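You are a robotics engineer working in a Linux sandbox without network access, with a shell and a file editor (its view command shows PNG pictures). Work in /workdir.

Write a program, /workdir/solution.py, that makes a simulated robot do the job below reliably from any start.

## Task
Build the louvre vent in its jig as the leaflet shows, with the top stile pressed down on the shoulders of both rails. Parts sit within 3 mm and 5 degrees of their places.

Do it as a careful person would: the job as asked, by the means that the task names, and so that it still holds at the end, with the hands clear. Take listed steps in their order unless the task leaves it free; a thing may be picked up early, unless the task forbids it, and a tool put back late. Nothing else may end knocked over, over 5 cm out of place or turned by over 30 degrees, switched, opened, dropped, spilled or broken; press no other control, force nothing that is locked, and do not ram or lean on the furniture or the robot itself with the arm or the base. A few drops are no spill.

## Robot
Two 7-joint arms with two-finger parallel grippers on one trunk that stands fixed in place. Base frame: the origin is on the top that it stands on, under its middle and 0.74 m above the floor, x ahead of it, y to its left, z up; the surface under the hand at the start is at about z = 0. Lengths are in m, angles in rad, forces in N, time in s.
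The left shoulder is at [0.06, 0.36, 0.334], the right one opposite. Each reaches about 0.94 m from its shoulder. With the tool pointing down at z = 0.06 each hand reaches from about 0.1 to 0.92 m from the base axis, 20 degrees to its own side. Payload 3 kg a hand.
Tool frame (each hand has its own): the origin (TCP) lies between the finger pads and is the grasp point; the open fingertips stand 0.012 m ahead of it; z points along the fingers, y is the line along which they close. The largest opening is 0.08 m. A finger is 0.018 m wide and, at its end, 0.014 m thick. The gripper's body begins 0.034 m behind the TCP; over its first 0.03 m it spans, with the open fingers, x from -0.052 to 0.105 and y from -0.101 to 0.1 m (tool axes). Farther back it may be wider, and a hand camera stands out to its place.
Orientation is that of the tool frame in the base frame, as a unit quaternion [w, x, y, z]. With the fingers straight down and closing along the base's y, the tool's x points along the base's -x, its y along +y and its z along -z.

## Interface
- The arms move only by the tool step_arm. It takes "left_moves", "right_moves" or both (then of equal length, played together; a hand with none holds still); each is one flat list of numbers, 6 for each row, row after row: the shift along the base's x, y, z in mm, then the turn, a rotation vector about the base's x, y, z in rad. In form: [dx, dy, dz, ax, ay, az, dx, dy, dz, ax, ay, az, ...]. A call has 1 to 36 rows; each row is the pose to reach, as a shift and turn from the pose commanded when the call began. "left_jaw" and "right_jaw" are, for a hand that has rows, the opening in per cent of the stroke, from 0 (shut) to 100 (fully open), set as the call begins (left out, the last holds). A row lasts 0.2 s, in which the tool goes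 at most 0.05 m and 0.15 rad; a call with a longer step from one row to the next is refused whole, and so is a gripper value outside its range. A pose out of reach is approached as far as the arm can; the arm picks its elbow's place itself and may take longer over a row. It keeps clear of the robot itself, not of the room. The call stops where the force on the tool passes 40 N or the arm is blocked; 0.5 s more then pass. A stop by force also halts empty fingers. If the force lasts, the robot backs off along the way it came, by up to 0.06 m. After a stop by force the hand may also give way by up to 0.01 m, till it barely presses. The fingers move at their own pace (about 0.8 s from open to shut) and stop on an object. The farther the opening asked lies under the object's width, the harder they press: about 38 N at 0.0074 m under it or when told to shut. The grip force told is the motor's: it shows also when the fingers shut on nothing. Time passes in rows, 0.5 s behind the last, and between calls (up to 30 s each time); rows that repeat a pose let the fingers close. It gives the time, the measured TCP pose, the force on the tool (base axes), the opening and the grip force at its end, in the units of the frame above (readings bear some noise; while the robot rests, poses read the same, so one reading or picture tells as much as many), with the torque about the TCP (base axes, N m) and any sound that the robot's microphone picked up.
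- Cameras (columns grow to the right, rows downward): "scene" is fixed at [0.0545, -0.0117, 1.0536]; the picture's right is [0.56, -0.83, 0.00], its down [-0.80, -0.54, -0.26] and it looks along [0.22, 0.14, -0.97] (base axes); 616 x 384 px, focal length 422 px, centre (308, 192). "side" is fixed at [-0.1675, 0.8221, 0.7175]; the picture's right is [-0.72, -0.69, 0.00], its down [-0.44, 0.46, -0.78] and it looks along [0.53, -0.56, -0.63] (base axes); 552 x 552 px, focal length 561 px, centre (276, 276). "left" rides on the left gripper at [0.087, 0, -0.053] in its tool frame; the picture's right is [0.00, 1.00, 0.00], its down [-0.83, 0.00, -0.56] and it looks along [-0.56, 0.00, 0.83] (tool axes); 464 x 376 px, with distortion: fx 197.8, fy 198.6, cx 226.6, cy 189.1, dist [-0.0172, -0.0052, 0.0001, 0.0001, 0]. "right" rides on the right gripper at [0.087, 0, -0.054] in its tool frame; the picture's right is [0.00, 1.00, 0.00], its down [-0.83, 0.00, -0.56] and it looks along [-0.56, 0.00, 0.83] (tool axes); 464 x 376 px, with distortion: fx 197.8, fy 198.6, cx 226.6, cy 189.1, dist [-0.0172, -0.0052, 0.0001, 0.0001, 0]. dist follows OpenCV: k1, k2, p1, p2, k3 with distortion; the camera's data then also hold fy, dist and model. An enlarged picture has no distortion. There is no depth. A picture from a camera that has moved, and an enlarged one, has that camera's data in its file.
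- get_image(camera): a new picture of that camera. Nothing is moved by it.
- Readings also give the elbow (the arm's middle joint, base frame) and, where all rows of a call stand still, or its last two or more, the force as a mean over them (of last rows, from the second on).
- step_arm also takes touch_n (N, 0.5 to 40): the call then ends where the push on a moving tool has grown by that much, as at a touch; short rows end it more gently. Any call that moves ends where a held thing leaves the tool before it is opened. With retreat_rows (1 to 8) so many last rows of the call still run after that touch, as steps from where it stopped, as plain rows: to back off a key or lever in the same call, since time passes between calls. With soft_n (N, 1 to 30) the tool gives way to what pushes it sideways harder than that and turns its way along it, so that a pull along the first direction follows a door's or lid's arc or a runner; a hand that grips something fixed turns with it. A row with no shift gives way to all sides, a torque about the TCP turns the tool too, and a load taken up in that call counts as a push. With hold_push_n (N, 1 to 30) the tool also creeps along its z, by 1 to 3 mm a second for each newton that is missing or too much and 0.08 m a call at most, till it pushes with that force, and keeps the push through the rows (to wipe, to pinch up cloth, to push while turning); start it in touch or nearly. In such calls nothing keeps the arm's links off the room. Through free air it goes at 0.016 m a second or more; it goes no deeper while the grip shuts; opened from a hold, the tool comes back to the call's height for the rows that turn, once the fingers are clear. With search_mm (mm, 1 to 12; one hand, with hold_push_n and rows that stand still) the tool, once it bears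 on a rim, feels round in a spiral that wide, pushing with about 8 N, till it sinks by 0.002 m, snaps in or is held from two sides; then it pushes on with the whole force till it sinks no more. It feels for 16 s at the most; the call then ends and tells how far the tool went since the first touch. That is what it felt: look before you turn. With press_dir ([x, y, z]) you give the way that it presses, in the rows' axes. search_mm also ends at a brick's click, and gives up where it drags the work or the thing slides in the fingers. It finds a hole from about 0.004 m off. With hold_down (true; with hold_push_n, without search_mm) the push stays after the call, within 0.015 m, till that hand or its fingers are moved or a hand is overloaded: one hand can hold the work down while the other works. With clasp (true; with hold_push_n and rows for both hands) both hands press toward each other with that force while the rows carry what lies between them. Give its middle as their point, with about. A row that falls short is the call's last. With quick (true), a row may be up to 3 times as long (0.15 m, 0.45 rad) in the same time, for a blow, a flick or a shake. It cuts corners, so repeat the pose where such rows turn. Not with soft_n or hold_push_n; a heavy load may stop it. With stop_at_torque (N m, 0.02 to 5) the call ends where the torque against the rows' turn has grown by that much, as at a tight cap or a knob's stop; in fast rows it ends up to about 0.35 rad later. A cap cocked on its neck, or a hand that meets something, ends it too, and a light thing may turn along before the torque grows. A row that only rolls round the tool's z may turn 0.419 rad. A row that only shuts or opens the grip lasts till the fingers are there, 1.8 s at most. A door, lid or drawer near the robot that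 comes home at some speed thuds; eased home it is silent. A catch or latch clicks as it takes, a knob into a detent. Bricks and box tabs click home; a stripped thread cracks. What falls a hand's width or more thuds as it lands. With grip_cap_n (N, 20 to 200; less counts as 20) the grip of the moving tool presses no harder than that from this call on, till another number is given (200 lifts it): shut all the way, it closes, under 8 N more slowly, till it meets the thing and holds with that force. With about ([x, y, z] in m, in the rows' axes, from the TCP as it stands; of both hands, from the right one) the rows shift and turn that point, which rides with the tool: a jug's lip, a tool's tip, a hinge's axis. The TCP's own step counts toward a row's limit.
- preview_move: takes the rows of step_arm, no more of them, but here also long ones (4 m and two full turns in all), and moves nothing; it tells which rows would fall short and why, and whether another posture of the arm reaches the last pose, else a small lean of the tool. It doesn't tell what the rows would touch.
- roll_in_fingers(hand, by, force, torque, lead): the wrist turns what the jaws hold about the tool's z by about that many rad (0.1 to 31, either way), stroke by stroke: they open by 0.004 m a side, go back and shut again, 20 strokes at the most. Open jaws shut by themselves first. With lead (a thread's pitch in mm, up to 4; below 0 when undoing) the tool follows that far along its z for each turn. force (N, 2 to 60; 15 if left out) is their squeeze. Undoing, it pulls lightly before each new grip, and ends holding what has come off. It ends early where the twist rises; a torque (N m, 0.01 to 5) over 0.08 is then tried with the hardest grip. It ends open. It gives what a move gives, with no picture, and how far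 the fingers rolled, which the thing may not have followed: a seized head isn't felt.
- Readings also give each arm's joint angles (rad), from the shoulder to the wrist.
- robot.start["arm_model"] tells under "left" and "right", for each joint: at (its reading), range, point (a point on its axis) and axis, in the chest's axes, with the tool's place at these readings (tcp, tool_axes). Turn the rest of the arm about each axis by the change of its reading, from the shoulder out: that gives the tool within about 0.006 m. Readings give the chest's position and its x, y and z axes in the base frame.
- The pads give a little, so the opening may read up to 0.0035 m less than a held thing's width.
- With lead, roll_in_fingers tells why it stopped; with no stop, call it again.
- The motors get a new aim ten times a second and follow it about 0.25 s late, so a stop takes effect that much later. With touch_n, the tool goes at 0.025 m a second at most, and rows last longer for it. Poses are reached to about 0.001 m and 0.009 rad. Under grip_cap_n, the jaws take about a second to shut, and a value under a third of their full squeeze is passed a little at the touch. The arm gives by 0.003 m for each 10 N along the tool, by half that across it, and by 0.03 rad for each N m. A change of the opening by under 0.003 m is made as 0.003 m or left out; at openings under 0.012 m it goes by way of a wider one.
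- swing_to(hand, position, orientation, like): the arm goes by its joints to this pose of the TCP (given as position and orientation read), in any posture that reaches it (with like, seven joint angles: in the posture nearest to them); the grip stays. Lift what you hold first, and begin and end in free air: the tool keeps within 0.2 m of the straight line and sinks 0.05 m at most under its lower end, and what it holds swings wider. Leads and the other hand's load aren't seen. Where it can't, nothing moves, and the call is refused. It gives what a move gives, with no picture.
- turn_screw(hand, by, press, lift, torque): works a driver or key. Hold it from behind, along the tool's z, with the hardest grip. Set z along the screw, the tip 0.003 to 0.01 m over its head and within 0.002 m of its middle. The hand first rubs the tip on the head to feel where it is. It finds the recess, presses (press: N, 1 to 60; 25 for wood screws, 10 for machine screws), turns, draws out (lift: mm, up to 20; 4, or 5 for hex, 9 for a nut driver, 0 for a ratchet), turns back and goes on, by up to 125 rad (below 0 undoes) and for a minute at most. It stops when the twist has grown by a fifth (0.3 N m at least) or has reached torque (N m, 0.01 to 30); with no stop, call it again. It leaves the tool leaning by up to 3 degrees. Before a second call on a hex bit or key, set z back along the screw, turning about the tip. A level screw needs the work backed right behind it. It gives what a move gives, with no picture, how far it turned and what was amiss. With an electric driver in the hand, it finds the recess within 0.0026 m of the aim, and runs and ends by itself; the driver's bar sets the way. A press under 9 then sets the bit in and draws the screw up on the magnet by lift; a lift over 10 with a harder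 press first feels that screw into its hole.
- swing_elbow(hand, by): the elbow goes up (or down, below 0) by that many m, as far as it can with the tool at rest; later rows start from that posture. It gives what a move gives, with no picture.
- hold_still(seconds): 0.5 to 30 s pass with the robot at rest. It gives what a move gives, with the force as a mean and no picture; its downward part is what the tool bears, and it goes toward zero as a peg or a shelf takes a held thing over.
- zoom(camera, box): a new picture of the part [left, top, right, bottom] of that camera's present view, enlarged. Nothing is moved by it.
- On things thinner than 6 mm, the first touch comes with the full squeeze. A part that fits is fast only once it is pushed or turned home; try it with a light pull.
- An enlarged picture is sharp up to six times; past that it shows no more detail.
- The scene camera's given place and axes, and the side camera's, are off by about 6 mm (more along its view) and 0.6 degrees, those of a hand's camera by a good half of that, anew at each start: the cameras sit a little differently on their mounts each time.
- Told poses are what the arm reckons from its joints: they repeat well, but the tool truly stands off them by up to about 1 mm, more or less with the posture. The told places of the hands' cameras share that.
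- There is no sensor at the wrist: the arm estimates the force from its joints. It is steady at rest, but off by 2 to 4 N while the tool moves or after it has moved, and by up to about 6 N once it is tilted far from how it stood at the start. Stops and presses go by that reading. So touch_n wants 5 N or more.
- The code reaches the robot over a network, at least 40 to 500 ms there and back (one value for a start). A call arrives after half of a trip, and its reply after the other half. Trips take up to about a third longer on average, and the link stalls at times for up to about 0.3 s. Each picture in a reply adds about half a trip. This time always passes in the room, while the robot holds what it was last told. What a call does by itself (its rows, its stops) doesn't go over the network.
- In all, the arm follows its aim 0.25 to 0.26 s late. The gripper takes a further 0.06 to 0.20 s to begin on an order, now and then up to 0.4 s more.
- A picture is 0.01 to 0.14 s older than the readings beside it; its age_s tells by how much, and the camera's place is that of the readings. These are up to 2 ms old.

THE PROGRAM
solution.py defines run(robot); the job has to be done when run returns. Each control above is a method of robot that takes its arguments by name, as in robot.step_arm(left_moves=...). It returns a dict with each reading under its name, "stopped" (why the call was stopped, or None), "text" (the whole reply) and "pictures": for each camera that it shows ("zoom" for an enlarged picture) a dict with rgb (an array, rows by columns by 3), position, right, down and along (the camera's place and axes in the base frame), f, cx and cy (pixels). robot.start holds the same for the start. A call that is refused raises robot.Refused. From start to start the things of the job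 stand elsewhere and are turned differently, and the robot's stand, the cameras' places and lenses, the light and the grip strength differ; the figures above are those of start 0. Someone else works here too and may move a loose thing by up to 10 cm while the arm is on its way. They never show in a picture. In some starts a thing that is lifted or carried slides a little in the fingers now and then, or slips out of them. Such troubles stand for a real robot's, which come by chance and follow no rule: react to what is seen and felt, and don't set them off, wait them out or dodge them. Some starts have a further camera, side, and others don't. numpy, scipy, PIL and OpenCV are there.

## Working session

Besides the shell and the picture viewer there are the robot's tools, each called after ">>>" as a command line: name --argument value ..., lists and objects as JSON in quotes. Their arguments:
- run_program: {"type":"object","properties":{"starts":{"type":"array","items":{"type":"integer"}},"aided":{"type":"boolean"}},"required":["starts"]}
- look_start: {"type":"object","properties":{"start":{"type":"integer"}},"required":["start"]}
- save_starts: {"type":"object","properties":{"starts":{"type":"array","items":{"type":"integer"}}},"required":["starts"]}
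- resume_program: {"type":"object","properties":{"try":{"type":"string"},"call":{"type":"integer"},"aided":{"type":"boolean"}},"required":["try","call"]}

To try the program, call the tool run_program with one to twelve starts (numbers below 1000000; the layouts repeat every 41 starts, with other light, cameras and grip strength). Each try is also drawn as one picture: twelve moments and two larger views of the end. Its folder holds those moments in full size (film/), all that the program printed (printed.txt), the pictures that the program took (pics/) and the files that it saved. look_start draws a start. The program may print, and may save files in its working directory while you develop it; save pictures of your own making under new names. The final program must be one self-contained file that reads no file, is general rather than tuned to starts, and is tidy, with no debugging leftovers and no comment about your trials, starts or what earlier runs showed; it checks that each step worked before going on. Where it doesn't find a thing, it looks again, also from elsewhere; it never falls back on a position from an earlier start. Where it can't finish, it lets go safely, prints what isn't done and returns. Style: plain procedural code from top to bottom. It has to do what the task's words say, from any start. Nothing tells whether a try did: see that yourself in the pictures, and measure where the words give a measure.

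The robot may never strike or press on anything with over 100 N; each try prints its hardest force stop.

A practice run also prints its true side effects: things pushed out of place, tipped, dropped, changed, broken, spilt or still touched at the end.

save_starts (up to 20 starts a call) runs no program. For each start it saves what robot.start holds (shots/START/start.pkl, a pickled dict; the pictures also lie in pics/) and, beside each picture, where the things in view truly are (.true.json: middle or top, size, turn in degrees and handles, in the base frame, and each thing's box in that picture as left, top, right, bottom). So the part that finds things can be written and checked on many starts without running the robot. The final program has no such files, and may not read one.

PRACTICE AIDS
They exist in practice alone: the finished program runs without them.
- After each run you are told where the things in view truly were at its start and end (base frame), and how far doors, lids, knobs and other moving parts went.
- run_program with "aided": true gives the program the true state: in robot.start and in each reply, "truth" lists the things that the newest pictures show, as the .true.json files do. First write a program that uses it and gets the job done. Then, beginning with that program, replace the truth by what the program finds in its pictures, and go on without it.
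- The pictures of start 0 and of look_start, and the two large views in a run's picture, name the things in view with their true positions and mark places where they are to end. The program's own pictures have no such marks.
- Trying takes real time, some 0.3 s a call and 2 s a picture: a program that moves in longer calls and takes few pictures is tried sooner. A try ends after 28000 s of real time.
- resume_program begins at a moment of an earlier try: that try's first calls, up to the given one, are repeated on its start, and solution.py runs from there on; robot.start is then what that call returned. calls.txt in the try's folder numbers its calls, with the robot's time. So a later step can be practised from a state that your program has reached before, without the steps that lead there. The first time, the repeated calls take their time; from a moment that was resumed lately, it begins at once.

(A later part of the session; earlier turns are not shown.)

```bash
cd /workdir; cat src/a_geom.py src/b_kit.py
```

```text
"""Builds the louvre vent in its jig: bottom stile, six slats, two rails, top stile.

The hand cameras find each thing by its colour and measure it by laying a model on its edges.
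Every grip and way is planned against boxes that stand for the things and the robot.
"""
import itertools

import cv2
import numpy as np
from scipy.ndimage import minimum_filter
from scipy.optimize import least_squares
from scipy.spatial.transform import Rotation

MM = 0.001
DEG = np.pi / 180
X, Y, Z = np.eye(3)


class Record:
    """A bundle of named values."""

    def __init__(self, **fields):
        self.__dict__.update(fields)


class Setback(Exception):
    """A step did not work out."""


# ---------------------------------------------------------------- poses (4 x 4 matrices, singly or in arrays)

def pose(position=(0, 0, 0), axes=np.eye(3)):
    T = np.zeros(np.broadcast_shapes(np.shape(position)[:-1], np.shape(axes)[:-2]) + (4, 4))
    T[..., :3, :3], T[..., :3, 3], T[..., 3, 3] = axes, position, 1
    return T


def rotation(vector):
    return Rotation.from_rotvec(np.reshape(vector, (-1, 3))).as_matrix().reshape(np.shape(vector)[:-1] + (3, 3))


def shift(x=0.0, y=0.0, z=0.0):
    return pose(np.stack(np.broadcast_arrays(x, y, z), -1))


def turn(axis, angle):
    return pose(axes=rotation(np.multiply.outer(angle, axis)))


def flat(x, y, z, yaw):
    return shift(x, y, z) @ turn(Z, yaw)


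def inv(T):
    return np.linalg.inv(T)


def apply(T, points):
    return np.asarray(points, float) @ T[..., :3, :3].swapaxes(-1, -2) + (T[:3, 3] if T.ndim == 2 else T[..., None, :3, 3])


def difference(A, B):
    """Shift and rotation vector, in base axes, that lead from pose A to pose B."""
    way = B[..., :3, 3] - A[..., :3, 3]
    twist = Rotation.from_matrix((B[..., :3, :3] @ A[..., :3, :3].swapaxes(-1, -2)).reshape(-1, 3, 3)).as_rotvec()
    return np.concatenate([way, twist.reshape(way.shape)], -1)


def moved(T, six):
    """Pose T shifted, and turned about its own origin, in base axes."""
    return pose(T[..., :3, 3] + six[..., :3], rotation(six[..., 3:]) @ T[..., :3, :3])


def raised(T, height):
    return shift(z=height) @ T


def length(v):
    return np.linalg.norm(v, axis=-1)


def unit(v):
    return v / length(v)[..., None]


def dot(a, b):
    return np.sum(a * b, axis=-1)


def axes_along(z, near_y):
    """Axes with this z, and y as near as can be to the given direction."""
    x = unit(np.cross(near_y, z))
    return np.stack([x, np.cross(unit(z), x), unit(z)], -1)


# ---------------------------------------------------------------- boxes: poses with half sizes and a rounding in the last row

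FAR = 0.03


def box(T, half, rounding=0.0):
    return np.vstack([T[:3], np.r_[half, rounding]])


def block(x, y, z, rounding=0.0):
    limits = np.array([x, y, z])
    return box(pose(limits.mean(1)), np.ptp(limits, axis=1) / 2, rounding)


def rod(start, end, radius):
    way = np.subtract(end, start)
    return box(pose(start + way / 2, axes_along(way, np.array([0.36, 0.48, 0.8]))), (0, 0, length(way) / 2), radius)


def carried(T, boxes):
    """The boxes in the base frame when their own frame is at T."""
    result = T[..., None, :, :3] @ boxes[..., :3, :]
    result[..., :3, 3] += T[..., None, :3, 3]
    result[..., 3, :] = boxes[..., 3, :]
    return result


def clearance(bodies, obstacles):
    """The least distance between two sets of boxes, up to FAR; below 0 where they overlap."""
    A, B = np.broadcast_arrays(bodies[..., :, None, :, :], obstacles[..., None, :, :, :])
    offset = np.einsum("...i,...ij->...j", A[..., :3, 3] - B[..., :3, 3], B[..., :3, :3])
    size = (length(bodies[..., 3, :3]) + bodies[..., 3, 3])[..., None] + B[..., 3, 3]
    near = length(np.maximum(np.abs(offset) - B[..., 3, :3], 0)) - size < FAR
    A, B, offset = A[near], B[near], offset[near]
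    edges = A[:, :3, :3].swapaxes(1, 2) @ B[:, :3, :3]
    on_a = offset
    for _ in range(3):
        on_b = np.clip(on_a, -B[:, 3, :3], B[:, 3, :3])
        on_a = offset + np.einsum("ni,nij->nj", np.clip(dot(edges, (on_b - offset)[:, None]), -A[:, 3, :3], A[:, 3, :3]), edges)
    crossed = np.cross(edges[:, :, None], np.eye(3)).reshape(-1, 9, 3)
    axes = unit(np.concatenate([np.broadcast_to(np.eye(3), edges.shape), edges, crossed, (on_a - on_b)[:, None]], 1) + 1e-9)
    apart = np.abs(axes @ offset[..., None]) - np.abs(axes) @ B[:, 3, :3, None] - np.abs(axes @ edges.swapaxes(1, 2)) @ A[:, 3, :3, None]
    gaps = np.full(near.shape, FAR)
    gaps[near] = apart.max((1, 2)) - A[:, 3, 3] - B[:, 3, 3]
    return gaps.min((-1, -2), initial=FAR)


def hidden(points, eye, boxes):
    """Which points have a box between them and the eye."""
    result = np.zeros(len(points), bool)
    for cover in boxes:
        start, half = (points - cover[:3, 3]) @ cover[:3, :3], cover[3, :3] + cover[3, 3]
        way = (eye - points) @ cover[:3, :3] + 1e-12
        one, other = (-half - start) / way, (half - start) / way
        near, far = np.minimum(one, other).max(1), np.maximum(one, other).min(1)
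        result |= (near < far) & (far > 0.004) & (near < 1)
    return result


# ---------------------------------------------------------------- the kit, measured in mm

CORNERS = np.array([[1, 1], [-1, 1], [-1, -1], [1, -1]])
SIDES = np.array([[0, 1, 0], [-1, 0, 0], [0, -1, 0], [1, 0, 0]])


def ring(z, half_x, half_y):
    return np.c_[CORNERS * [half_x, half_y], np.full(4, z)] * MM


def solid_edges(sections):
    """Edges (start, end, normals of both faces) of a stack of rectangles (z, half x, half y)."""
    rings = [ring(*section) for section in sections]
    faces = [[-Z] * 4]
    for low, high in zip(rings, rings[1:]):
        faces.append([unit(np.cross(low[(k + 1) % 4] - low[k], high[k] - low[k])) for k in range(4)])
    faces.append([Z] * 4)
    edges = []
    for i, k in itertools.product(range(len(rings)), range(4)):
        edges.append([rings[i][k], rings[i][(k + 1) % 4], faces[i][k], faces[i + 1][k]])
        if i:
            edges.append([rings[i - 1][k], rings[i][k], faces[i][k - 1], faces[i][k]])
    return np.array(edges)


def hole_edges(mouth, half_x, half_y):
    """Rim and throat of a chamfered hole that opens along the z of the pose 'mouth'."""
    rim, throat = ring(0, half_x + 2, half_y + 2), ring(-2, half_x, half_y)
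    edges = []
    for k in range(4):
        slope = unit(Z - SIDES[k])
        edges.append([rim[k], rim[(k + 1) % 4], Z, slope])
        edges.append([throat[k], throat[(k + 1) % 4], slope, -SIDES[k]])
    edges = np.array(edges) @ mouth[:3, :3].T
    edges[:, :2] += mouth[:3, 3]
    return edges


def grips(closing, approach, width, face, depths, offsets, tilts):
    """Rows of (tool pose in the part's frame, width, cost) for fingers that reach 'depth' past a face of the part."""
    found = []
    for side, flip, depth, offset, tilt in itertools.product((1, -1), (1, -1), depths, offsets, tilts):
        tip = 12 * np.cos(tilt * DEG) + 9 * np.sin(abs(tilt) * DEG)
        position = np.cross(closing, approach) * offset - side * approach * (face - depth + tip)
        cost = abs(tilt) / 40 + abs(offset) / 80 + 0.4 * (max(depths) - depth) / max(depths)
        found.append((pose(position * MM, axes_along(side * approach, flip * closing)) @ turn(Y, tilt * DEG), width * MM, cost))
    return found


def shape(name, colour, solids, holes=(), holds=()):
    """A model of convex solids, with holes (mouth, half x, half y) in the first of them, and the grips that hold it."""
    groups = [solid_edges(sections) for sections in solids] + [hole_edges(*hole) for hole in holes]
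    counts = [len(group) for group in groups]
    boxes = []
    for sections in solids:
        z, half_x, half_y = np.array(sections).T * MM
        boxes.append(box(shift(z=(z[0] + z[-1]) / 2), (half_x.max(), half_y.max(), (z[-1] - z[0]) / 2)))
    model = Record(name=name, colour=colour, edges=np.concatenate(groups), boxes=np.array(boxes),
                   owner=np.repeat(list(range(len(solids))) + [0] * len(holes), counts),
                   hollow=np.repeat(np.arange(len(groups)) >= len(solids), counts))
    model.half = np.abs(model.edges[:, 0]).max(0)
    model.rest = turn(Y, np.pi / 2) if model.half.argmax() == 2 else np.eye(4)
    model.grips, model.widths, model.grip_costs = [np.array([hold[k] for hold in holds]) for k in range(3)]
    return model


def mirrored(sections):
    return [(-z, half_x, half_y) for z, half_x, half_y in sections[::-1]]


TILTS = (0, -15, 15, -30, 30, -45, 45)
SLOTS = [flat((k - 2.5) * 30 * MM, 0, 12 * MM, 45 * DEG) for k in range(6)]
MORTISES = [shift(side * 112 * MM, 0, 12 * MM) for side in (-1, 1)]
RACK_SLOTS = [shift(x * MM, y * MM, 33 * MM) for x in (-42.3, 42.3) for y in (-52.3, 0, 52.3)]
STILE_HOLES = [(slot, 14.1, 3.1) for slot in SLOTS] + [(mortise, 10.1, 6.1) for mortise in MORTISES]
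TENON = [(55, 10, 6), (75.8, 10, 6), (79, 7.7, 3.7)]
SLAT_END = [(76.5, 14, 3), (79, 12.3, 1.25)]

STILE = shape("stile", "wood", [[(-12, 130, 17), (12, 130, 17)]],
              STILE_HOLES + [(turn(Y, np.pi) @ mouth @ turn(Z, -2 * np.arctan2(mouth[1, 0], mouth[0, 0])), a, b) for mouth, a, b in STILE_HOLES],
              grips(Y, Z, 34, 12, (10, 18), (0, -30, 30, -70, 70, -110, 110), TILTS[:5])
              + grips(Z, Y, 24, 17, (22,), (0, -60, 60, -90, 90), TILTS[:5]))
RAIL = shape("rail", "wood", [[(-55, 18, 17), (55, 18, 17)], TENON, mirrored(TENON)], (),
             grips(Y, Z, 12, 79, (22,), (0,), TILTS) + grips(X, Z, 20, 79, (20,), (-5, 5), TILTS)
             + grips(X, Y, 36, 17, (18, 28), (0, -20, 20, -40, 40), TILTS)
             + grips(Y, X, 34, 18, (18, 28), (0, -20, 20, -40, 40), TILTS))
SLAT = shape("slat", "slat", [mirrored(SLAT_END) + SLAT_END], (),
             grips(Y, Z, 6, 79, (20,), (0, -4, 4), TILTS)
             + grips(X, Z, 28, 79, (20,), (0,), TILTS[:3])
             + grips(X, Y, 28, 3, (5.2, 12), (0, -25, 25, -45, 45, -65, 65), TILTS[:3])
             + grips(Y, X, 6, 14, (22,), (0, -25, 25, -45, 45, -65, 65), TILTS))
JIG = shape("jig", "green", [[(0, 155, 35), (23.7, 155, 35)]], [(shift(z=23.7 * MM), 130.5, 17.5)])
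RACK = shape("slat rack", "green", [[(0, 70.5, 70.5), (33, 70.5, 70.5)]])
STAND = shape("rail stand", "green", [[(0, 28, 65), (30, 28, 65)]], [(shift(0, y * MM, 30 * MM), 10.2, 6.3) for y in (-40, 40)])
LEAFLET = shape("leaflet", "paper", [[(-4, 163, 210), (0, 163, 210)]])
LEAFLET.rest = turn(Y, -54 * DEG) @ shift(163 * MM)
LEAFLET.boxes = np.array([block((-0.163, 0.163), (-0.218, 0.218), (-0.17, 0))])
JIG.boxes = np.array([JIG.boxes[0], block((-0.176, 0.176), (-0.011, 0.011), (0, 0.005))])
RACK.boxes = np.array([RACK.boxes[0], block((-0.011, 0.011), (-0.092, 0.092), (0, 0.005))])
STAND.boxes = np.array([STAND.boxes[0], block((-0.011, 0.011), (-0.086, 0.086), (0, 0.005))])

HALF_TURNS = np.array([np.eye(4), turn(Z, np.pi), turn(X, np.pi), turn(Y, np.pi)])
STILE.symmetries, RAIL.symmetries, SLAT.symmetries = HALF_TURNS[:2], HALF_TURNS, HALF_TURNS
KIT = {JIG: 1, RACK: 1, STAND: 1, SLAT: 6, LEAFLET: 1, STILE: 2, RAIL: 2}
```

```bash
cd /workdir; cat src/e_fit.py
```

```text
# ---------------------------------------------------------------- measuring things in pictures

TINTS = dict(wood=(0.28, -0.45), slat=(0.31, -0.39), green=(-0.11, -0.27))


def project(view, points):
    """The pixels at which a view shows the points, and their distance along it."""
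    local = (points - view.pose[:3, 3]) @ view.pose[:3, :3]
    return view.centre + view.f * local[..., :2] / np.maximum(local[..., 2:], 0.01), local[..., 2]


def rays(view, pixels):
    return np.c_[(pixels - view.centre) / view.f, np.ones(len(pixels))] @ view.pose[:3, :3].T


def in_frame(view, pixels, border=0):
    return np.all((pixels >= border) & (pixels <= np.array(view.rgb.shape[1::-1]) - 1 - border), axis=-1)


def sample(image, pixels):
    pixels = np.clip(pixels, -9, 9999).astype(np.float32)
    return cv2.remap(image, pixels[..., 0], pixels[..., 1], cv2.INTER_LINEAR)


def likeness(rgb, colour):
    """How well white-balanced pixels (1 is the table's brightness) match a colour, from 0 to 1."""
    if colour == "paper":
        return np.clip((rgb[..., 1] - 0.6) / 0.3, 0, 1)
    rgb, tint = rgb + 0.02, np.array(TINTS[colour], np.float32)
    red, blue = np.log(rgb[..., 0] / rgb[..., 1]), np.log(rgb[..., 2] / rgb[..., 1])
    depth = (red * tint[0] + blue * tint[1]) / (tint @ tint)
    stray = (red * tint[1] - blue * tint[0]) / length(tint)
    score = np.clip((depth - 0.3) / 0.3, 0, 1) * np.clip((0.22 - np.abs(stray)) / 0.1, 0, 1)
    return score * np.clip((1.05 - rgb[..., 1]) / 0.3, 0, 1) if colour == "slat" else score


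def visible_samples(model, T, view, covers):
    """Points on the model's edges that the view shows, their edges' numbers, and how these edges' faces are turned to it."""
    edges, eye = model.edges, view.pose[:3, 3]
    local_eye = apply(inv(T), eye)
    counts = np.round(length(edges[:, 1] - edges[:, 0]) / max(6 * length(local_eye) / view.f, MM)).astype(int)
    index = np.repeat(np.arange(len(edges)), counts)
    share = np.concatenate([np.arange(1, n + 1) / (n + 1) for n in counts])
    points = edges[index, 0] + share[:, None] * (edges[index, 1] - edges[index, 0])
    toward = unit(local_eye - points)
    facing = dot(edges[index, 2:], toward[:, None])
    keep = np.where(model.hollow[index], (facing[:, 0] > 0.12) & (toward[:, 2] * np.sign(points[:, 2]) > 0.3), facing.max(1) > 0.12)
    pixels, depth = project(view, apply(T, points))
    keep &= in_frame(view, pixels, 5) & (depth > 0.02)
    for k in range(1 + model.owner.max()):
        keep[keep] &= ~(hidden(points[keep], local_eye, model.boxes[k, None]) & (model.owner[index[keep]] != k))
    keep[keep] &= ~hidden(apply(T, points[keep]), eye, np.concatenate([covers, view.covers]))
    return points[keep], index[keep], facing[keep]


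def edge_candidates(model, T, view, covers, spread):
    """Searches across each visible edge of the model for the edges in the picture that it may be."""
    points, index, facing = visible_samples(model, T, view, covers)
    if len(points) < 4:
        return None
    edges, rows = model.edges[index], np.arange(len(points))
    pixels, depth = project(view, apply(T, points))
    tangent = unit(project(view, apply(T, points + 0.01 * (edges[:, 1] - edges[:, 0])))[0] - pixels)
    front, back = edges[rows, 2 + facing.argmax(1)], edges[rows, 3 - facing.argmax(1)]
    inward = project(view, apply(T, points + MM * unit(front * dot(front, back)[:, None] - back)))[0] - pixels
    normal = tangent[:, ::-1] * [1, -1]
    normal *= np.where(dot(inward, normal) > 0, -1, 1)[:, None]
    outline = (facing.min(1) < 0) & ~model.hollow[index]
    ends = outline & (np.abs(unit(edges[:, 1] - edges[:, 0])[:, model.half.argmax()]) < 0.5)

    gradient = np.c_[normal, -dot(normal, pixels - view.centre) / view.f] * (view.f / depth)[:, None] @ view.pose[:3, :3].T
    jacobian = np.c_[gradient, np.cross(points @ T[:3, :3].T, gradient)]
    reach = int(np.clip(3 * length(jacobian @ spread).max() + 3, 4, 90))

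    steps = np.arange(-reach - 4, reach + 5)
    line = pixels[:, None] + steps[None, :, None] * normal[:, None]
    profile = np.mean([sample(view.rgb, line + k * tangent[:, None]) for k in (-2, -1, 0, 1, 2)], 0)
    contrast = length(profile[:, 2:] - profile[:, :-2]) / (profile[:, 1:-1].mean(2) + 0.15)
    before, middle, after = contrast[:, 2:-4], contrast[:, 3:-3], contrast[:, 4:-2]
    match = likeness(profile, model.colour)
    inside, outside = np.maximum(match[:, 2:-6], match[:, 1:-7]), match[:, 7:-1]
    weight = middle ** 2 / (middle ** 2 + 0.08 ** 2) * inside * np.where(outline[:, None], 1 - 0.55 * outside, 0.6)
    weight *= (middle > before) & (middle >= after) & in_frame(view, line[:, 4:-4], 3)
    offset = steps[4:-4] + 0.5 * (before - after) / np.minimum(before - 2 * middle + after, -1e-6)
    best = np.argsort(-weight, axis=1)[:, :6]
    return outline, ends, jacobian, np.take_along_axis(offset, best, 1), np.take_along_axis(weight, best, 1)


def nearest_edges(offsets, weights, expected, width):
    """For each guess and sample: the offset of the likeliest edge, and its weight."""
    weights = weights * np.exp(-0.5 * ((offsets - expected[..., None]) / width) ** 2)
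    return offsets[np.arange(len(offsets)), weights.argmax(-1)], weights.max(-1)


def doubt(shift_mm, turn_deg, axes=np.eye(3), lever=(0, 0, 0)):
    """Likely errors of a pose along 'axes', as columns. It turns about the point that lies 'lever' from its origin."""
    spread = np.zeros((6, 6))
    spread[:3, :3], spread[3:, 3:] = axes * np.multiply(shift_mm, MM), axes * np.multiply(turn_deg, DEG)
    spread[:3, 3:] = np.cross(lever, spread[3:, 3:].T).T
    return spread


def fit(model, T, views, spread, covers):
    """Lays the model's edges on those in the views. Gives the pose, a merit, and the shares of its outline and ends that were found."""
    random = np.random.default_rng(0)
    state, rest = np.zeros(6), 1.0
    for guesses in (48, 12, 1):
        found = [edge_candidates(model, moved(T, spread @ state), view, covers, spread * rest) for view in views]
        if not any(found):
            return Record(pose=T, outline=0.0, ends=0.0, merit=-np.inf, count=0)
        outline, ends, effect, offsets, weights = map(np.concatenate, zip(*filter(None, found)))
        jacobian = effect @ spread
        trials = random.normal(size=(guesses, 6)) * rest * 1.2
        trials[0] = 0
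        for width in np.r_[np.geomspace(np.clip(np.median(length(jacobian)) * rest * 0.6, 1.5, 14), 1, 10), 1, 1]:
            offset, weight = nearest_edges(offsets, weights, trials @ jacobian.T, width)
            weighted = (weight * 0.3 / width ** 2)[..., None] * jacobian
            trials = np.linalg.solve(weighted.swapaxes(1, 2) @ jacobian + np.eye(6), (np.einsum("gnj,gn->gj", weighted, offset) - state)[..., None])[..., 0]
        weight = nearest_edges(offsets, weights, trials @ jacobian.T, 1.2)[1]
        best = np.argmax(weight.sum(1) - 1.5 * dot(trials + state, trials + state))
        state, weight, rest = state + trials[best], weight[best], rest * 0.2
    seen = weight > 0.15
    ends_share = (seen[ends].sum() + 2) / (ends.sum() + 3)
    return Record(pose=moved(T, spread @ state), merit=np.sum(weight - 0.12), information=(0.3 * weight[:, None] * effect).T @ effect,
                  outline=min(seen[outline].sum() / (outline.sum() + 3), ends_share + 0.3), count=outline.sum(), ends=ends_share)
```

```bash
cd /workdir; cat src/f_find.py
```

```text
# ---------------------------------------------------------------- finding things

def masked(view, boxes):
    """The pixels in which the view shows any of the boxes."""
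    height, width = view.rgb.shape[:2]
    pixels = np.stack(np.meshgrid(np.arange(1, width, 3), np.arange(1, height, 3)), -1)
    mask = hidden(view.pose[:3, 3] + 2 * rays(view, pixels.reshape(-1, 2)), view.pose[:3, 3], boxes)
    return cv2.resize(mask.reshape(pixels.shape[:2]).astype(np.float32), (width, height)) > 0.2


def evidence(view, model, known):
    """How each pixel speaks for a further thing of this kind, from -1 to 1. For the leaflet it is the contrast of the print."""
    if model is LEAFLET:
        grey = np.log(view.rgb[..., 2] + 0.1)
        result = np.tanh(8 * (cv2.GaussianBlur(grey, (0, 0), 1.5) - cv2.GaussianBlur(grey, (0, 0), 7)))
    else:
        match = {colour: likeness(view.rgb, colour) for colour in TINTS}
        result = match[model.colour] * (1 - 0.6 * cv2.GaussianBlur(match[model.colour], (0, 0), view.f / 10)) + np.maximum.reduce(list(match.values())) - 1
        known = [thing for thing in known if (thing.model.colour == "green") == (model.colour == "green")]
    result[masked(view, np.concatenate([view.covers, boxes_of(known)]))] = 0
    return cv2.GaussianBlur(result.astype(np.float32), (0, 0), 1)


def reach_down(model, T):
    """How far the part reaches below its middle."""
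    return -(T[..., 2, :3] @ model.edges[~model.hollow, 0].T).min(-1)


def lying(model, states):
    """Poses for rows of x, y, height of the lowest point, yaw, pitch and roll."""
    x, y, lift, yaw, pitch, roll = np.moveaxis(states, -1, 0)
    T = flat(x, y, lift, yaw) @ turn(Y, pitch) @ turn(X, roll) @ model.rest
    return T if model is LEAFLET else raised(T, reach_down(model, T))


def skin(model):
    """Points spread evenly just inside the model's edges."""
    edges = model.edges[~model.hollow, :2]
    lengths = length(edges[:, 1] - edges[:, 0])
    marks = np.c_[lengths.cumsum() - lengths, lengths.cumsum() - 1e-9].ravel()
    return 0.92 * np.stack([np.interp(np.linspace(0, lengths.sum(), 40), marks, edges[..., k].ravel()) for k in range(3)], -1)


def seen_at(views, maps, points):
    """What each view's map holds where it shows the points."""
    return np.array([sample(image, project(view, points)[0]) for view, image in zip(views, maps)])


def search(model, views, known):
    """The poses at which a further thing of this kind best explains the views, best first."""
    random, count = np.random.default_rng(len(known)), 12000
    maps, spots = [evidence(view, model, known) for view in views], skin(model)
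    free = np.array([1, 1, 1, 1, 1, 1] if len(model.grips) else [1, 1, 0, 1, 0, 0])
    states = random.uniform((0.1, -0.5, -0.25, -np.pi, -np.pi / 2, -np.pi / 2), (0.8, 0.6, 0.15, np.pi, np.pi / 2, np.pi / 2), (count, 6)) * free
    states[:, 2] = np.maximum(states[:, 2], 0) ** 2 / 0.15
    states[::2, 2:] = states[::2, 2:] * [0, 1, 0, 0] + np.outer(random.integers(2, size=count // 2), [0, 0, 0, np.pi / 2]) * free[2:]
    if model is LEAFLET:
        states[:, 3] /= 5
        spots = random.uniform(-0.9, 0.9, (250, 3)) * model.half
    else:
        eyes, ways = [], []
        for view, image in zip(views, maps):
            ways.append(rays(view, np.argwhere(image > 0.3)[:, ::-1]))
            eyes.append(np.tile(view.pose[:3, 3], (len(ways[-1]), 1)))
        eyes, ways = np.concatenate(eyes), np.concatenate(ways)
        on_table = np.flatnonzero((ways[:, 2] < 0) & np.all(np.abs((eyes - ways * (eyes / ways)[:, 2:])[:, :2] - [0.35, 0.08]) < [0.5, 0.68], 1))
        if not len(on_table):
            return []
        chosen = random.choice(on_table, count)
        states[:, :2] = (eyes[chosen] + ways[chosen] * ((lying(model, states)[:, 2, 3] - eyes[chosen, 2]) / ways[chosen, 2])[:, None])[:, :2]

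    def rate(states):
        values = seen_at(views, maps, apply(lying(model, states), spots))
        score = (values.sum(0) ** 2 - (values ** 2).sum(0)).mean(1) if model is LEAFLET else values.mean((0, 2))
        return score - 0.02 * np.tanh(states[:, 2] / 0.01 + np.abs(states[:, 4]) / 0.1) - 0.3 * states[:, 2]

    def best_apart(states, scores, most):
        poses, kept = lying(model, states), []
        marks = np.c_[poses[:, :3, 3], 0.03 * np.cos(2 * states[:, 3]), 0.03 * np.sin(2 * states[:, 3])]
        while len(kept) < most and np.isfinite(scores).any():
            kept.append(scores.argmax())
            scores = np.where(length(marks - marks[kept[-1]]) < 0.03, -np.inf, scores)
        return states[kept]

    states = best_apart(states, rate(states), 40)
    for size in np.geomspace(1, 0.1, 16):
        steps = random.normal(size=(len(states), 24, 6)) * [0.015, 0.015, 0.015, 0.15, 0.2, 0.4] * free * size
        tried = states[:, None] + steps * (random.random(steps.shape) < np.linspace(0, 0.9, 24)[:, None])
        tried[..., 2] = np.maximum(tried[..., 2], 0)
        states = tried[np.arange(len(tried)), rate(tried.reshape(-1, 6)).reshape(len(tried), -1).argmax(1)]
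    return lying(model, best_apart(states, rate(states), 4))


def measure(model, T, views, covers, rough=1.0):
    """Fits a thing that stands or lies somewhere near T, trying each way that it may be rolled."""
    level = doubt(np.array([3, 3, 1.5]) * rough, np.array([0.2, 0.2, 2]) * rough)
    if len(model.grips):
        T = T @ inv(model.rest)
        square = pose(T[:3, 3] * [1, 1, 0], axes_along(Z, np.cross(Z, T[:3, 0]) + 1e-9))
        tilted = pose(T[:3, 3], axes_along(np.cross(T[:3, 0], square[:3, 1]), square[:3, 1]))
        rolls = turn(X, np.arange(8 // len(model.symmetries)) * np.pi / 2) @ model.rest
        starts = raised(square @ rolls, reach_down(model, rolls)) if abs(T[2, 0]) < 0.2 and T[2, 3] < 0.04 else []
    else:
        starts = T @ shift(y=np.arange(-3, 4) * 0.02 if model is LEAFLET else np.zeros(1))
    results = [fit(model, start, views, level, covers) for start in starts]
    for result in results:
        result.merit *= 1.15
    if len(model.grips) and all(result.outline < 0.8 for result in results):
        free = doubt(3 * rough, np.array([10, 2, 2]) * rough, T[:3, :3])
        results += [fit(model, start, views, free, covers) for start in np.concatenate([T @ rolls, tilted @ rolls])]
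    return max(results, key=lambda result: result.merit)
```

```bash
cd /workdir; cat src/c_arm.py src/g_act.py
```

```text
# ---------------------------------------------------------------- the robot's shape and kinematics

MOUNT = pose((0.087, 0, -0.0535), axes_along(np.array([-0.562, 0, 0.827]), -X))
GRIPPER = np.array([block((-0.009, 0.009), (0, 0.014), (-0.006, 0.012)), block((-0.009, 0.009), (-0.014, 0), (-0.006, 0.012)),
                    block((-0.0105, 0.0105), (0.002, 0.021), (-0.034, -0.012)), block((-0.0105, 0.0105), (-0.021, -0.002), (-0.034, -0.012)),
                    block((-0.022, 0.022), (-0.101, 0.101), (-0.1, -0.036), 0.006),
                    block((-0.052, 0), (-0.02, 0.02), (-0.1, -0.04), 0.006),
                    block((0, 0.115), (-0.022, 0.022), (-0.1, -0.037), 0.006)])
TABLE = block((-1, 2), (-2, 2), (-1, 0))[None]
CAMERA_POST = np.array([rod((0, 0, 0), (0, 0, 0.045), 0.052), block((-0.13, 0.07), (-0.03, 0.03), (0.08, 0.125)), rod((-0.005, 0, 0.1), (-0.2, 0, 1), 0.028)])
OUT_OF_BOUNDS = np.array([block((-1, -0.38), (-2, 2), (0, 2)), block((1, 2), (-2, 2), (0, 2)), block((-1, 2), (0.92, 2), (0, 2)),
                          block((-1, 2), (-2, -0.92), (0, 2)), block((-1, 2), (-2, -0.62), (0, 0.3))])
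PARK = np.array([0.85, -1.21, -0.87, 2.11, -0.44, 1.98, -1.39])
MIDWAY = np.array([0, -0.6, 0, 2.15, 0, 1.8, -2.05])


def read_arm(start, name):
    """The arm's joint axes and links, in the posture of its model."""
    model, chest = start["arm_model"][name], np.array(start["chest position"])
    axes, points = unit(np.array(model["axis"])), np.array(model["point"]) + chest
    twists = np.zeros((7, 4, 4))
    twists[:, :3, :3], twists[:, :3, 3] = np.cross(np.eye(3), axes[:, None]), np.cross(points, axes)
    tool = pose(model["tcp"] + chest, Rotation.from_matrix(np.array(model["tool_axes"]).T).as_matrix())
    shoulder, _, upper, elbow, wrist, _, flange = points
    forearm = unit(axes[4] * dot(axes[4], wrist - elbow))
    bulge = axes[5] * np.sign(axes[5] @ np.cross(forearm, Z) * shoulder[1])
    links = [(2, shoulder - 0.07 * axes[1], shoulder + 0.07 * axes[1], 0.065), (3, shoulder, upper, 0.07),
             (4, elbow - 0.055 * axes[3], elbow + 0.055 * axes[3], 0.07), (5, wrist - 0.38 * forearm, wrist, 0.065),
             (5, wrist - 0.2 * forearm + 0.05 * bulge, wrist + 0.075 * bulge, 0.055),
             (6, wrist, flange, 0.06), (7, *apply(tool, [(0, 0, -0.24), (0, 0, -0.13)]), 0.055),
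             (7, *apply(tool, [(0, -0.06, -0.125), (0, 0.06, -0.125)]), 0.04)]
    foot = shoulder * [1, 1, 0]
    return Record(name=name, at=np.array(model["at"]), range=np.array(model["range"]), axes=axes, points=points, twists=twists, tool=tool,
                  link_numbers=[link[0] for link in links], links=np.array([rod(*link[1:]) for link in links]),
                  base=np.array([rod(foot, shoulder, 0.08), box(pose(foot + [-0.07, 0, 0]), (0.09, 0.11, 0.07))]),
                  keep_out=rod(foot, shoulder, 0.095), lens=start["pictures"][name], correction=np.eye(4), white=None,
                  load=None, grip=None, width=0.0, trail=[])


def joint_motion(arm, k, reading):
    """How joint k moves what lies beyond it."""
    angle, twist = (reading - arm.at[k])[..., None, None], arm.twists[k]
    return np.eye(4) + np.sin(angle) * twist + (1 - np.cos(angle)) * (twist @ twist)


def link_motions(arm, joints):
    """How the base and the seven links have moved."""
    motions = [np.broadcast_to(np.eye(4), joints.shape[:-1] + (4, 4))]
    for k in range(7):
        motions.append(motions[-1] @ joint_motion(arm, k, joints[..., k]))
    return np.stack(motions, -3)


def tool_at(arm, joints):
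    return link_motions(arm, joints)[..., 7, :, :] @ arm.tool


def link_boxes(arm, joints):
    return carried(link_motions(arm, joints)[..., arm.link_numbers, :, :], arm.links[:, None])[..., 0, :, :]


def gripper_boxes(tool, opening):
    boxes = np.tile(GRIPPER, np.shape(opening) + (1, 1, 1))
    boxes[..., :4, 1, 3] += np.multiply.outer(opening, [0.5, -0.5, 0.5, -0.5])
    return carried(tool, boxes)


def angle_about(axis, a, b):
    """The turn about the axis that brings vector a toward vector b."""
    return np.arctan2(dot(axis, np.cross(a, b)), dot(a, b) - dot(axis, a) * dot(axis, b))


def angle_for_product(axis, a, b, product, sign):
    """The turn of vector a about the axis after which its scalar product with b has this value."""
    fixed = dot(axis, a) * dot(axis, b)
    cosine = (product - fixed) / np.hypot(dot(a, b) - fixed, dot(axis, np.cross(a, b)))
    return angle_about(axis, a, b) + sign * np.arccos(np.where(np.abs(cosine) <= 1, cosine, np.nan))


def postures(arm, goals):
    """All joint solutions (goals, postures, 7) for evenly spread angles of the last joint; NaN where there is none."""
    axes, (low, high) = arm.axes, arm.range.T
    shoulder, elbow, wrist = arm.points[[0, 3, 4]]
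    last, wrist_side, shoulder_side = np.array(list(itertools.product(np.linspace(low[6] + 0.1, high[6] - 0.1, 48), (1, -1), (1, -1)))).T

    def reading(k, change):
        return (arm.at[k] + change - low[k]) % (2 * np.pi) + low[k]

    def turned(k, value):
        return joint_motion(arm, k, value)[..., :3, :3]

    def times(matrix, vector):
        return (matrix @ vector[..., None])[..., 0]

    link6 = (goals @ inv(arm.tool))[:, None] @ joint_motion(arm, 6, 2 * arm.at[6] - last)
    span = link6[..., :3, :3] @ wrist + link6[..., :3, 3] - shoulder
    forearm, upper = wrist - elbow, shoulder - elbow
    q4 = reading(3, angle_for_product(axes[3], forearm, upper, (forearm @ forearm + upper @ upper - dot(span, span)) / 2, -1))
    span4 = forearm - times(turned(3, q4).swapaxes(-1, -2), upper)
    span6 = times(link6[..., :3, :3].swapaxes(-1, -2), span)
    q6 = reading(5, angle_for_product(axes[5], span6, axes[4], span4 @ axes[4], wrist_side))
    q5 = reading(4, angle_about(axes[4], times(turned(5, q6), span6), span4))
    link3 = link6[..., :3, :3] @ (turned(3, q4) @ turned(4, q5) @ turned(5, q6)).swapaxes(-1, -2)
    q2 = reading(1, angle_for_product(axes[1], axes[2], axes[0], link3 @ axes[2] @ axes[0], shoulder_side))
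    q1 = reading(0, angle_about(axes[0], turned(1, q2) @ axes[2], link3 @ axes[2]))
    q3 = reading(2, angle_about(axes[2], axes[1], (turned(0, q1) @ turned(1, q2)).swapaxes(-1, -2) @ link3 @ axes[1]))
    return np.stack([q1, q2, q3, q4, q5, q6, np.broadcast_to(last, q1.shape)], -1)


def follow(arm, joints, goals):
    """The joints after the tool has gone straight to the goals with the least motion; NaN where it cannot."""
    valid = np.isfinite(joints).all(-1)
    joints = np.where(valid[..., None], joints, arm.at)
    for _ in range(6):
        motions = link_motions(arm, joints)
        tool = motions[..., 7, :, :] @ arm.tool
        axes = dot(motions[..., :7, :3, :3], arm.axes[:, None])
        points = dot(motions[..., :7, :3, :3], arm.points[:, None]) + motions[..., :7, :3, 3]
        effect = np.concatenate([np.cross(axes, tool[..., None, :3, 3] - points), axes], -1)
        error = difference(tool, goals)
        step = effect @ np.linalg.solve(effect.swapaxes(-1, -2) @ effect + 1e-5 * np.eye(6), error[..., None])
        joints = joints + np.clip(step[..., 0], -0.3, 0.3)
    return np.where((valid & (length(error) < MM))[..., None], joints, np.nan)


def strain(arm, joints):
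    """A cost that grows as the joints near their ends or leave the plain posture; infinite where they cannot be."""
    low, high = arm.range.T
    spare = np.minimum(joints - low - [0, 0, 0, 0.5, 0, 0, 0], high - joints)
    cost = np.sum(0.012 / np.maximum(spare, 0.01) ** 2, -1) + joints ** 2 @ [0.05, 0, 0.1, 0, 0.1, 0, 0]
    return np.where(spare.min(-1) > 0.07, cost, np.inf)


# ---------------------------------------------------------------- moving and looking

def forget(job, thing):
    """Marks a thing as one to be looked for, first round the place where it was."""
    job.things.remove(thing)
    job.last_seen, job.searches = thing.pose[:3, 3] * [1, 1, 0], 0


def note(job, reply):
    """Takes in the readings, and raises where a held part has gone."""
    job.stopped = reply.get("stopped")
    if "left the tool" in (job.stopped or ""):
        name = "right" if "right" in job.stopped else "left"
        reply = job.robot.step_arm(**{name + "_moves": [0.0] * 24, name + "_jaw": 0})
    for arm in job.arms:
        w, x, y, z = reply[arm.name + "_orientation"]
        arm.told = pose(reply[arm.name + "_position"], Rotation.from_quat([x, y, z, w]).as_matrix())
        arm.joints, arm.force = np.array(reply[arm.name + "_joint angles"]), np.array(reply[arm.name + "_force"])
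        arm.opening = reply[arm.name + "_finger_gap"]
        if arm.load:
            arm.load.pose = arm.told @ inv(arm.grip)
    for arm in job.arms:
        if arm.load and arm.opening < 0.4 * arm.width:
            part, arm.load, arm.aim = arm.load, None, arm.told
            if arm.other.load is not part:
                forget(job, part)
            raise Setback(f"the {part.model.name} slipped out of the {arm.name} hand")


def go(job, arm, goal, step=0.015, rest=0, opening=None, **options):
    """Moves the tool straight to the goal, or through a list of poses. Tells whether it got there without a stop."""
    start, rows = arm.aim, [arm.aim]
    for end in np.reshape(goal, (-1, 4, 4)):
        way = difference(rows[-1], end)
        count = int(np.ceil(max(length(way[:3]) / step, length(way[3:]) / (6 * min(step, 0.02)), 0.5)))
        rows += list(moved(rows[-1], np.outer(np.arange(1, count + 1) / count, way)))
    rows = rows[1:] + rows[-1:] * rest
    rows = np.array(rows)[np.unique(np.linspace(0, len(rows) - 1, 36).round().astype(int))]
    options[arm.name + "_moves"] = (difference(start, rows) * [1000, 1000, 1000, 1, 1, 1]).ravel().tolist()
    if opening is not None:
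        options[arm.name + "_jaw"] = float(np.clip(opening / 0.08 * 100, 0, 100))
    note(job, job.robot.step_arm(**options))
    way, got = difference(start, rows[-1]), difference(start, arm.told)
    arm.aim = moved(start, way * dot(got[:3], way[:3]) / max(dot(way[:3], way[:3]), 1e-9)) if job.stopped else rows[-1]
    if length(difference(arm.aim, arm.told)[:3]) > 0.002:
        arm.aim = arm.told
    return not job.stopped and length(difference(rows[-1], arm.told)[:3]) < 0.005


def feel(job, arm, goal, force=8.0, step=0.005):
    """Moves slowly toward the goal till something is touched. Gives how far short of it the tool ends."""
    go(job, arm, goal, step=step, rest=1, touch_n=force)
    return length((goal - arm.told)[:3, 3])


def set_jaws(job, arm, opening):
    go(job, arm, arm.aim, rest=2, opening=opening)


def swing(job, arm, joints):
    """One straight joint move, in halves where the tool would stray too far from a straight line."""
    tools = tool_at(arm, np.linspace(arm.joints, joints, 21))
    places = tools[:, :3, 3]
    if length(places - np.linspace(places[0], places[-1], 21)).max() > 0.15 or places[:, 2].min() < places[[0, -1], 2].min() - 0.035:
        swing(job, arm, (arm.joints + joints) / 2)
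        swing(job, arm, joints)
        return
    x, y, z, w = Rotation.from_matrix(tools[-1, :3, :3]).as_quat().tolist()
    arm.trail = [arm.joints] + arm.trail[:7]
    note(job, job.robot.swing_to(hand=arm.name, position=places[-1].tolist(), orientation=[w, x, y, z], like=joints.tolist()))
    arm.aim = arm.told if job.stopped else tools[-1]
    if job.stopped or length(arm.told[:3, 3] - places[-1]) > 0.005:
        raise Setback(f"the {arm.name} arm was stopped on its way: {job.stopped}")


def travel(job, arm, joints):
    if np.abs(arm.joints - joints).max() > 0.01:
        for waypoint in plan_route(job, arm, joints):
            swing(job, arm, waypoint)


def park(job, arm):
    if np.abs(arm.joints - PARK).max() > 0.15:
        travel(job, arm, PARK)


def look(job, arm, points=None):
    """A view from the hand's camera: all of it, or enlarged round the points."""
    lens = arm.lens
    size, corner = np.array(lens["rgb"].shape[1::-1], float), np.zeros(2)
    extent = size
    if points is not None:
        pixels = np.clip(project(Record(pose=arm.told @ MOUNT, f=lens["f"], centre=np.array([lens["cx"], lens["cy"]])), points)[0], 0, size)
        extent = size * np.clip(1.15 * (np.ptp(pixels, axis=0) / size).max() + 0.04, 0.2, 1)
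        corner = np.clip((pixels.min(0) + pixels.max(0) - extent) / 2, 0, size - extent)
    picture = job.robot.zoom(camera=arm.name, box=np.r_[np.ceil(corner), np.floor(corner + extent)].tolist())["pictures"]["zoom"]
    told = pose(picture["position"], Rotation.from_matrix(np.array([picture["right"], picture["down"], picture["along"]]).T).as_matrix())
    covers = [gripper_boxes(arm.told, arm.opening)[:5], link_boxes(arm, arm.joints)[:4], arm.base, CAMERA_POST,
              gripper_boxes(arm.other.told, arm.other.opening), link_boxes(arm.other, arm.other.joints), arm.other.base]
    view = Record(arm=arm, told=told, pose=told @ arm.correction, f=picture["f"], centre=np.array([picture["cx"], picture["cy"]]) - 0.5,
                  rgb=cv2.GaussianBlur(picture["rgb"].astype(np.float32), (0, 0), 0.6), covers=np.concatenate(covers))
    if arm.white is None:
        arm.white = table_colour(view)
    view.rgb /= arm.white
    return view


def table_colour(view):
    """The colour of the bare, grey table in a view of it."""
    spots = np.stack(np.meshgrid(np.linspace(0.12, 0.55, 60), np.linspace(-0.4, 0.5, 120), 0), -1).reshape(-1, 3)
    pixels = project(view, spots)[0]
    colours = sample(view.rgb, pixels[None, in_frame(view, pixels) & ~hidden(spots, view.pose[:3, 3], view.covers)])[0] + 1
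    warmth = colours[:, 0] / colours[:, 2]
    return np.median(colours[warmth < np.quantile(warmth, 0.6)], axis=0)


def looking_down(x, y, z, yaw, tilt):
    """The tool pose whose camera stands at x, y, z and looks 'tilt' off straight down, toward 'yaw'."""
    return flat(x, y, z, yaw - np.pi / 2) @ turn(X, np.pi + tilt) @ turn(Z, np.pi) @ inv(MOUNT)
```

```bash
cd /workdir; cat src/h_know.py
```

```text
# ---------------------------------------------------------------- knowing where everything is

SURVEY = ((0.36, 0.14, 0.5, 22), (0.24, 0.06, 0.52, 0), (0.32, 0.45, 0.52, 8))
UNSEEN_THINGS = Record(model=Record(boxes=block((0.2, 1), (-0.6, 0.9), (0, 0.28))[None]), pose=np.eye(4))


def all_of(job, model):
    return [thing for thing in job.things if thing.model is model]


def corners(thing):
    return apply(thing.pose, thing.model.edges[~thing.model.hollow, 0])


def others(job, *things):
    return boxes_of([thing for thing in job.things if thing not in things])


def top_of(model, T):
    return T[2, 3] + reach_down(model, T)


def occupant(job, model, seat, proud=0.002):
    """The part that sits in this seat, or stands in it up to 'proud' too high."""
    for part in all_of(job, model):
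        errors = difference(seat @ model.symmetries, part.pose)
        if (length(errors[0, :2]) < 0.005 and -0.004 < top_of(model, part.pose) - top_of(model, seat) < proud
                and length(errors[:, 3:]).min() < 5 * DEG and not any(arm.load is part for arm in job.arms)):
            return part
    return None


def steps_of(job):
    """The steps of the leaflet in their order: the kind of part, its seats, and how deep it goes into them."""
    pocket = raised(job.jig.pose, 0.024)
    bottom = occupant(job, STILE, pocket)
    base = bottom.pose if bottom else pocket
    slots = sorted(raised(base @ SLOTS, 0.055), key=lambda slot: -slot[1, 3])
    return ([Record(name="the bottom stile", model=STILE, seats=pocket[None], depth=0.012)]
            + [Record(name=f"slat {k + 1}", model=SLAT, seats=slot[None], depth=0.024) for k, slot in enumerate(slots)]
            + [Record(name="the rails", model=RAIL, seats=raised(base @ MORTISES, 0.055), depth=0.024),
               Record(name="the top stile", model=STILE, seats=raised(base, 0.134)[None], depth=0.024)])


def loose(job, model):
    """The parts of this kind that are not built in, the nearest to the jig first."""
    seated = [occupant(job, step.model, seat) for step in steps_of(job) for seat in step.seats]
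    return sorted((part for part in all_of(job, model) if part not in seated), key=lambda part: length((part.pose - job.jig.pose)[:2, 3]))


def fit_standing(job, part, views):
    """Fits a slat or rail that stands in a hole, where it may lean and stand proud."""
    T = part.pose
    return fit(part.model, T, views, doubt((1, 1, 2), (1.5, 1.5, 1), T[:3, :3], -0.067 * np.sign(T[2, 2]) * T[:3, 2]), others(job, part))


def add_thing(job, model, T):
    job.things.append(Record(model=model, pose=T, studied=False, setbacks=0))
    return job.things[-1]


def find_in_rack(job, views):
    """Takes in the slats that stand in the rack. They tell which way its slots run, as its square outline doesn't."""
    rack, options = all_of(job, RACK)[0], []
    for T in rack.pose @ turn(Z, np.array([0, np.pi / 2])):
        seats = [seat for seat in raised(T @ RACK_SLOTS, 0.052) if not occupant(job, SLAT, seat, 0.02)]
        trial = [add_thing(job, SLAT, seat) for seat in seats]
        results = [result for result in (fit_standing(job, slat, views) for slat in trial) if result.outline > 0.45]
        job.things = [thing for thing in job.things if thing not in trial]
        options.append((-len(seats), sum(result.merit for result in results), T, results))
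    rack.pose, results = max(options, key=lambda option: option[:2])[2:]
    for result in sorted(results, key=lambda result: -result.merit)[:KIT[SLAT] - len(all_of(job, SLAT))]:
        add_thing(job, SLAT, result.pose).studied = True


def find(job, model, views):
    """Takes in one further thing of this kind, where the views show one."""
    covers = others(job)
    results = [measure(model, T, views, covers, 1.5) for T in search(model, views, job.things)]
    if len(model.grips):
        seats = [seat for step in steps_of(job) if step.model is model for seat in step.seats if not occupant(job, model, seat, 0.02)]
        results += [fit(model, raised(seat, proud), views, doubt((1.5, 1.5, 3), 1), covers) for seat in seats for proud in (0, 0.011, 0.022)]
    results = [result for result in results if result.outline > 0.5 and result.merit > 20
               and clearance(carried(result.pose, model.boxes[:1]), boxes_of(all_of(job, model))) > -0.005]
    if results:
        add_thing(job, model, max(results, key=lambda result: result.merit).pose)
    return bool(results)


def missing(job):
    return [model for model, count in KIT.items() if len(all_of(job, model)) < count]


def find_missing(job, views):
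    for model in missing(job):
        if model is SLAT and all_of(job, RACK):
            find_in_rack(job, views)
    for model in sorted(missing(job), key=lambda model: model is SLAT):
        while model in missing(job) and find(job, model, views):
            job.jig = all_of(job, JIG)[0]
        if model is RACK and all_of(job, RACK):
            find_in_rack(job, views)
        if not job.jig:
            return


def survey(job, scatter):
    """Wide views of the whole table from above, with both hands."""
    views = []
    job.things.append(UNSEEN_THINGS)
    try:
        for arm in job.arms:
            park(job, arm.other)
            for x, y, z, tilt in SURVEY + scatter * job.random.uniform(-1, 1, (len(SURVEY), 4)) * [0.12, 0.12, 0.03, 12]:
                tool = looking_down(x, 0.05 + y * np.sign(arm.points[0, 1]), z, 0, tilt * DEG)
                costs, joints = add_postures(job, arm, np.array([[tool, tool]]), np.zeros(1), obstacles_for(job, arm))
                if np.isfinite(costs[0]):
                    travel(job, arm, joints[0, 0])
                    views.append(look(job, arm))
    finally:
        job.things.remove(UNSEEN_THINGS)
    return views


def tour(job, arms, points, covers, distance, count):
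    """Takes the better placed of these arms to stations round the points, and gives it at each of them."""
    plans = {arm: plan_looks(job, arm, points, covers, distance, count) for arm in arms}
    arm = min(arms, key=lambda arm: sum(cost - 20 for cost, _ in plans[arm]) + 0.3 * np.abs(arm.other.joints - PARK).max())
    park(job, arm.other)
    for _, joints in plans[arm]:
        travel(job, arm, joints)
        yield arm


def take_stock(job):
    """Looks for whatever is missing: round the place where it was, then over the whole table, each time from elsewhere."""
    while (missing(job) or not job.calibrated) and job.searches < 5:
        job.searches += 1
        for arm in job.arms:
            if arm.told[2, 3] < 0.22:
                feel(job, arm, raised(arm.aim, 0.22 - arm.told[2, 3]), 15)
        if job.last_seen is not None:
            area = job.last_seen + np.c_[CORNERS * 0.06, np.full(4, 0.02)]
            find_missing(job, [look(job, arm) for arm in tour(job, job.arms, area, others(job), 0.36, 3)])
        if missing(job):
            views = survey(job, job.searches > 1 or job.calibrated)
            find_missing(job, views)
            if job.jig and not job.calibrated:
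                calibrate(job, views)


def calibrate(job, wide_views):
    """Finds how the hand cameras truly sit, from near views of the jig, and measures everything anew."""
    jig, sightings = job.jig, []
    for arm in job.arms:
        for _ in tour(job, [arm], corners(jig), others(job, jig), 0.24, 4):
            view = look(job, arm, corners(jig))
            seen = fit(JIG, jig.pose, [view], doubt(5, 1), others(job, jig))
            if seen.outline > 0.5:
                noise = doubt(0.5, 0.1, lever=(view.pose - jig.pose)[:3, 3])
                sightings.append((view, seen.pose, np.linalg.inv(np.linalg.cholesky(np.linalg.inv(seen.information + 100 * np.eye(6)) + noise @ noise.T))))
    if min(sum(view.arm is arm for view, _, _ in sightings) for arm in job.arms) < 2:
        job.things, job.jig = [], None
        raise Setback("the jig was not seen well enough")

    def unpacked(values):
        place = flat(*(jig.pose[:2, 3] + values[:2]), 0, np.arctan2(jig.pose[1, 0], jig.pose[0, 0]) + values[2])
        return place, dict(zip(job.arms, moved(np.eye(4), values[3:].reshape(2, 6))))

    def errors(values):
        place, corrections = unpacked(values)
        return np.concatenate([weights @ difference(seen, view.pose @ inv(view.told @ corrections[view.arm]) @ place) for view, seen, weights in sightings]
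                              + [values[3:] / np.tile([0.004] * 3 + [0.006] * 3, 2)])

    jig.pose, corrections = unpacked(least_squares(errors, np.zeros(15), x_scale=MM, loss="soft_l1", f_scale=2).x)
    for arm in job.arms:
        arm.correction = corrections[arm]
    for view in wide_views:
        view.pose = view.told @ view.arm.correction
    job.things, job.calibrated = [jig], True
    find_missing(job, wide_views)


def study(job, part):
    """Measures a loose part from near by."""
    covers = others(job, part)
    views = [look(job, arm, apply(part.pose, 1.2 * part.model.edges[:, 0])) for arm in tour(job, job.arms, corners(part), covers, 0.27, 2)]
    result = measure(part.model, part.pose, views, covers)
    if result.outline < 0.6:
        forget(job, part)
        raise Setback(f"the {part.model.name} is not where it was")
    part.pose, part.studied = result.pose, True


def work_views(job, points, without=None):
    """Views of these points from both hands, each shifted so that it shows the jig and its stile just where they are known to be."""
    views = [look(job, arm, points) for arm in job.arms]
    for view, mark in itertools.product(views, (job.jig, occupant(job, STILE, raised(job.jig.pose, 0.024)))):
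        if mark and mark is not without:
            seen = fit(mark.model, mark.pose, [view], doubt(0.8, 0.02), others(job, mark))
            if seen.merit > 15:
                view.pose = mark.pose @ inv(seen.pose) @ view.pose
    return views


def measure_load(job, arm, mouth=None):
    """Finds how the part sits in the fingers, and to the mouth of its seat. The pads hold it square, but it may slide and turn between them."""
    part, model, grip = arm.load, arm.load.model, arm.grip
    closing, lengthwise = np.round(grip[:3, 1]), np.eye(3)[model.half.argmax()]
    pad_axes = axes_along(np.cross(lengthwise, closing), closing)
    squared = arm.told @ inv(pose(grip[:3, 3] * (1 - np.abs(closing)), axes_along(grip[:3, 2] * (1 - np.abs(closing)), closing)))

    def play(T, scale):
        return doubt((2 * scale, 1, 2 * scale), (0.1, 2 * scale, 0.6), T[:3, :3] @ pad_axes, (arm.told - T)[:3, 3])

    def measured_near(T):
        part.pose = T
        views = [look(job, each, corners(part)) for each in job.arms] if mouth is None else work_views(job, np.r_[corners(part), mouth])
        return fit(model, T, views, play(T, 1), others(job, part))

    result = rough = measured_near(squared)
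    if result.outline < 0.75:
        views = [look(job, each) for each in job.arms]
        maps = [evidence(view, model, [thing for thing in job.things if thing is not part]) for view in views]
        along_pads, across_pads, angles = job.random.normal(size=(3, 6000)) * job.random.uniform(0.2, 1, 6000) * [[0.05], [0.01], [0.5]]
        slid = arm.told @ turn(Y, angles) @ inv(arm.told) @ squared @ pose(np.c_[along_pads, across_pads] @ pad_axes[:, ::2].T)
        likely = slid[np.argsort(-seen_at(views, maps, apply(slid, skin(model))).mean((0, 2)))[[0, 1, 2, 4, 8, 16]]]
        rough = max((fit(model, T, views, play(T, 2.5), others(job, part)) for T in [squared, *likely]), key=lambda result: result.merit)
        result = measured_near(rough.pose)
    if result.outline < 0.55 and rough.outline < 0.8:
        raise Setback(f"the {model.name} in the {arm.name} hand was not seen well enough")
    part.pose, arm.grip = result.pose, inv(result.pose) @ arm.told
    change = difference(grip, arm.grip)
    return length(change[:3]) < 0.006 and length(change[3:]) < 5 * DEG
```

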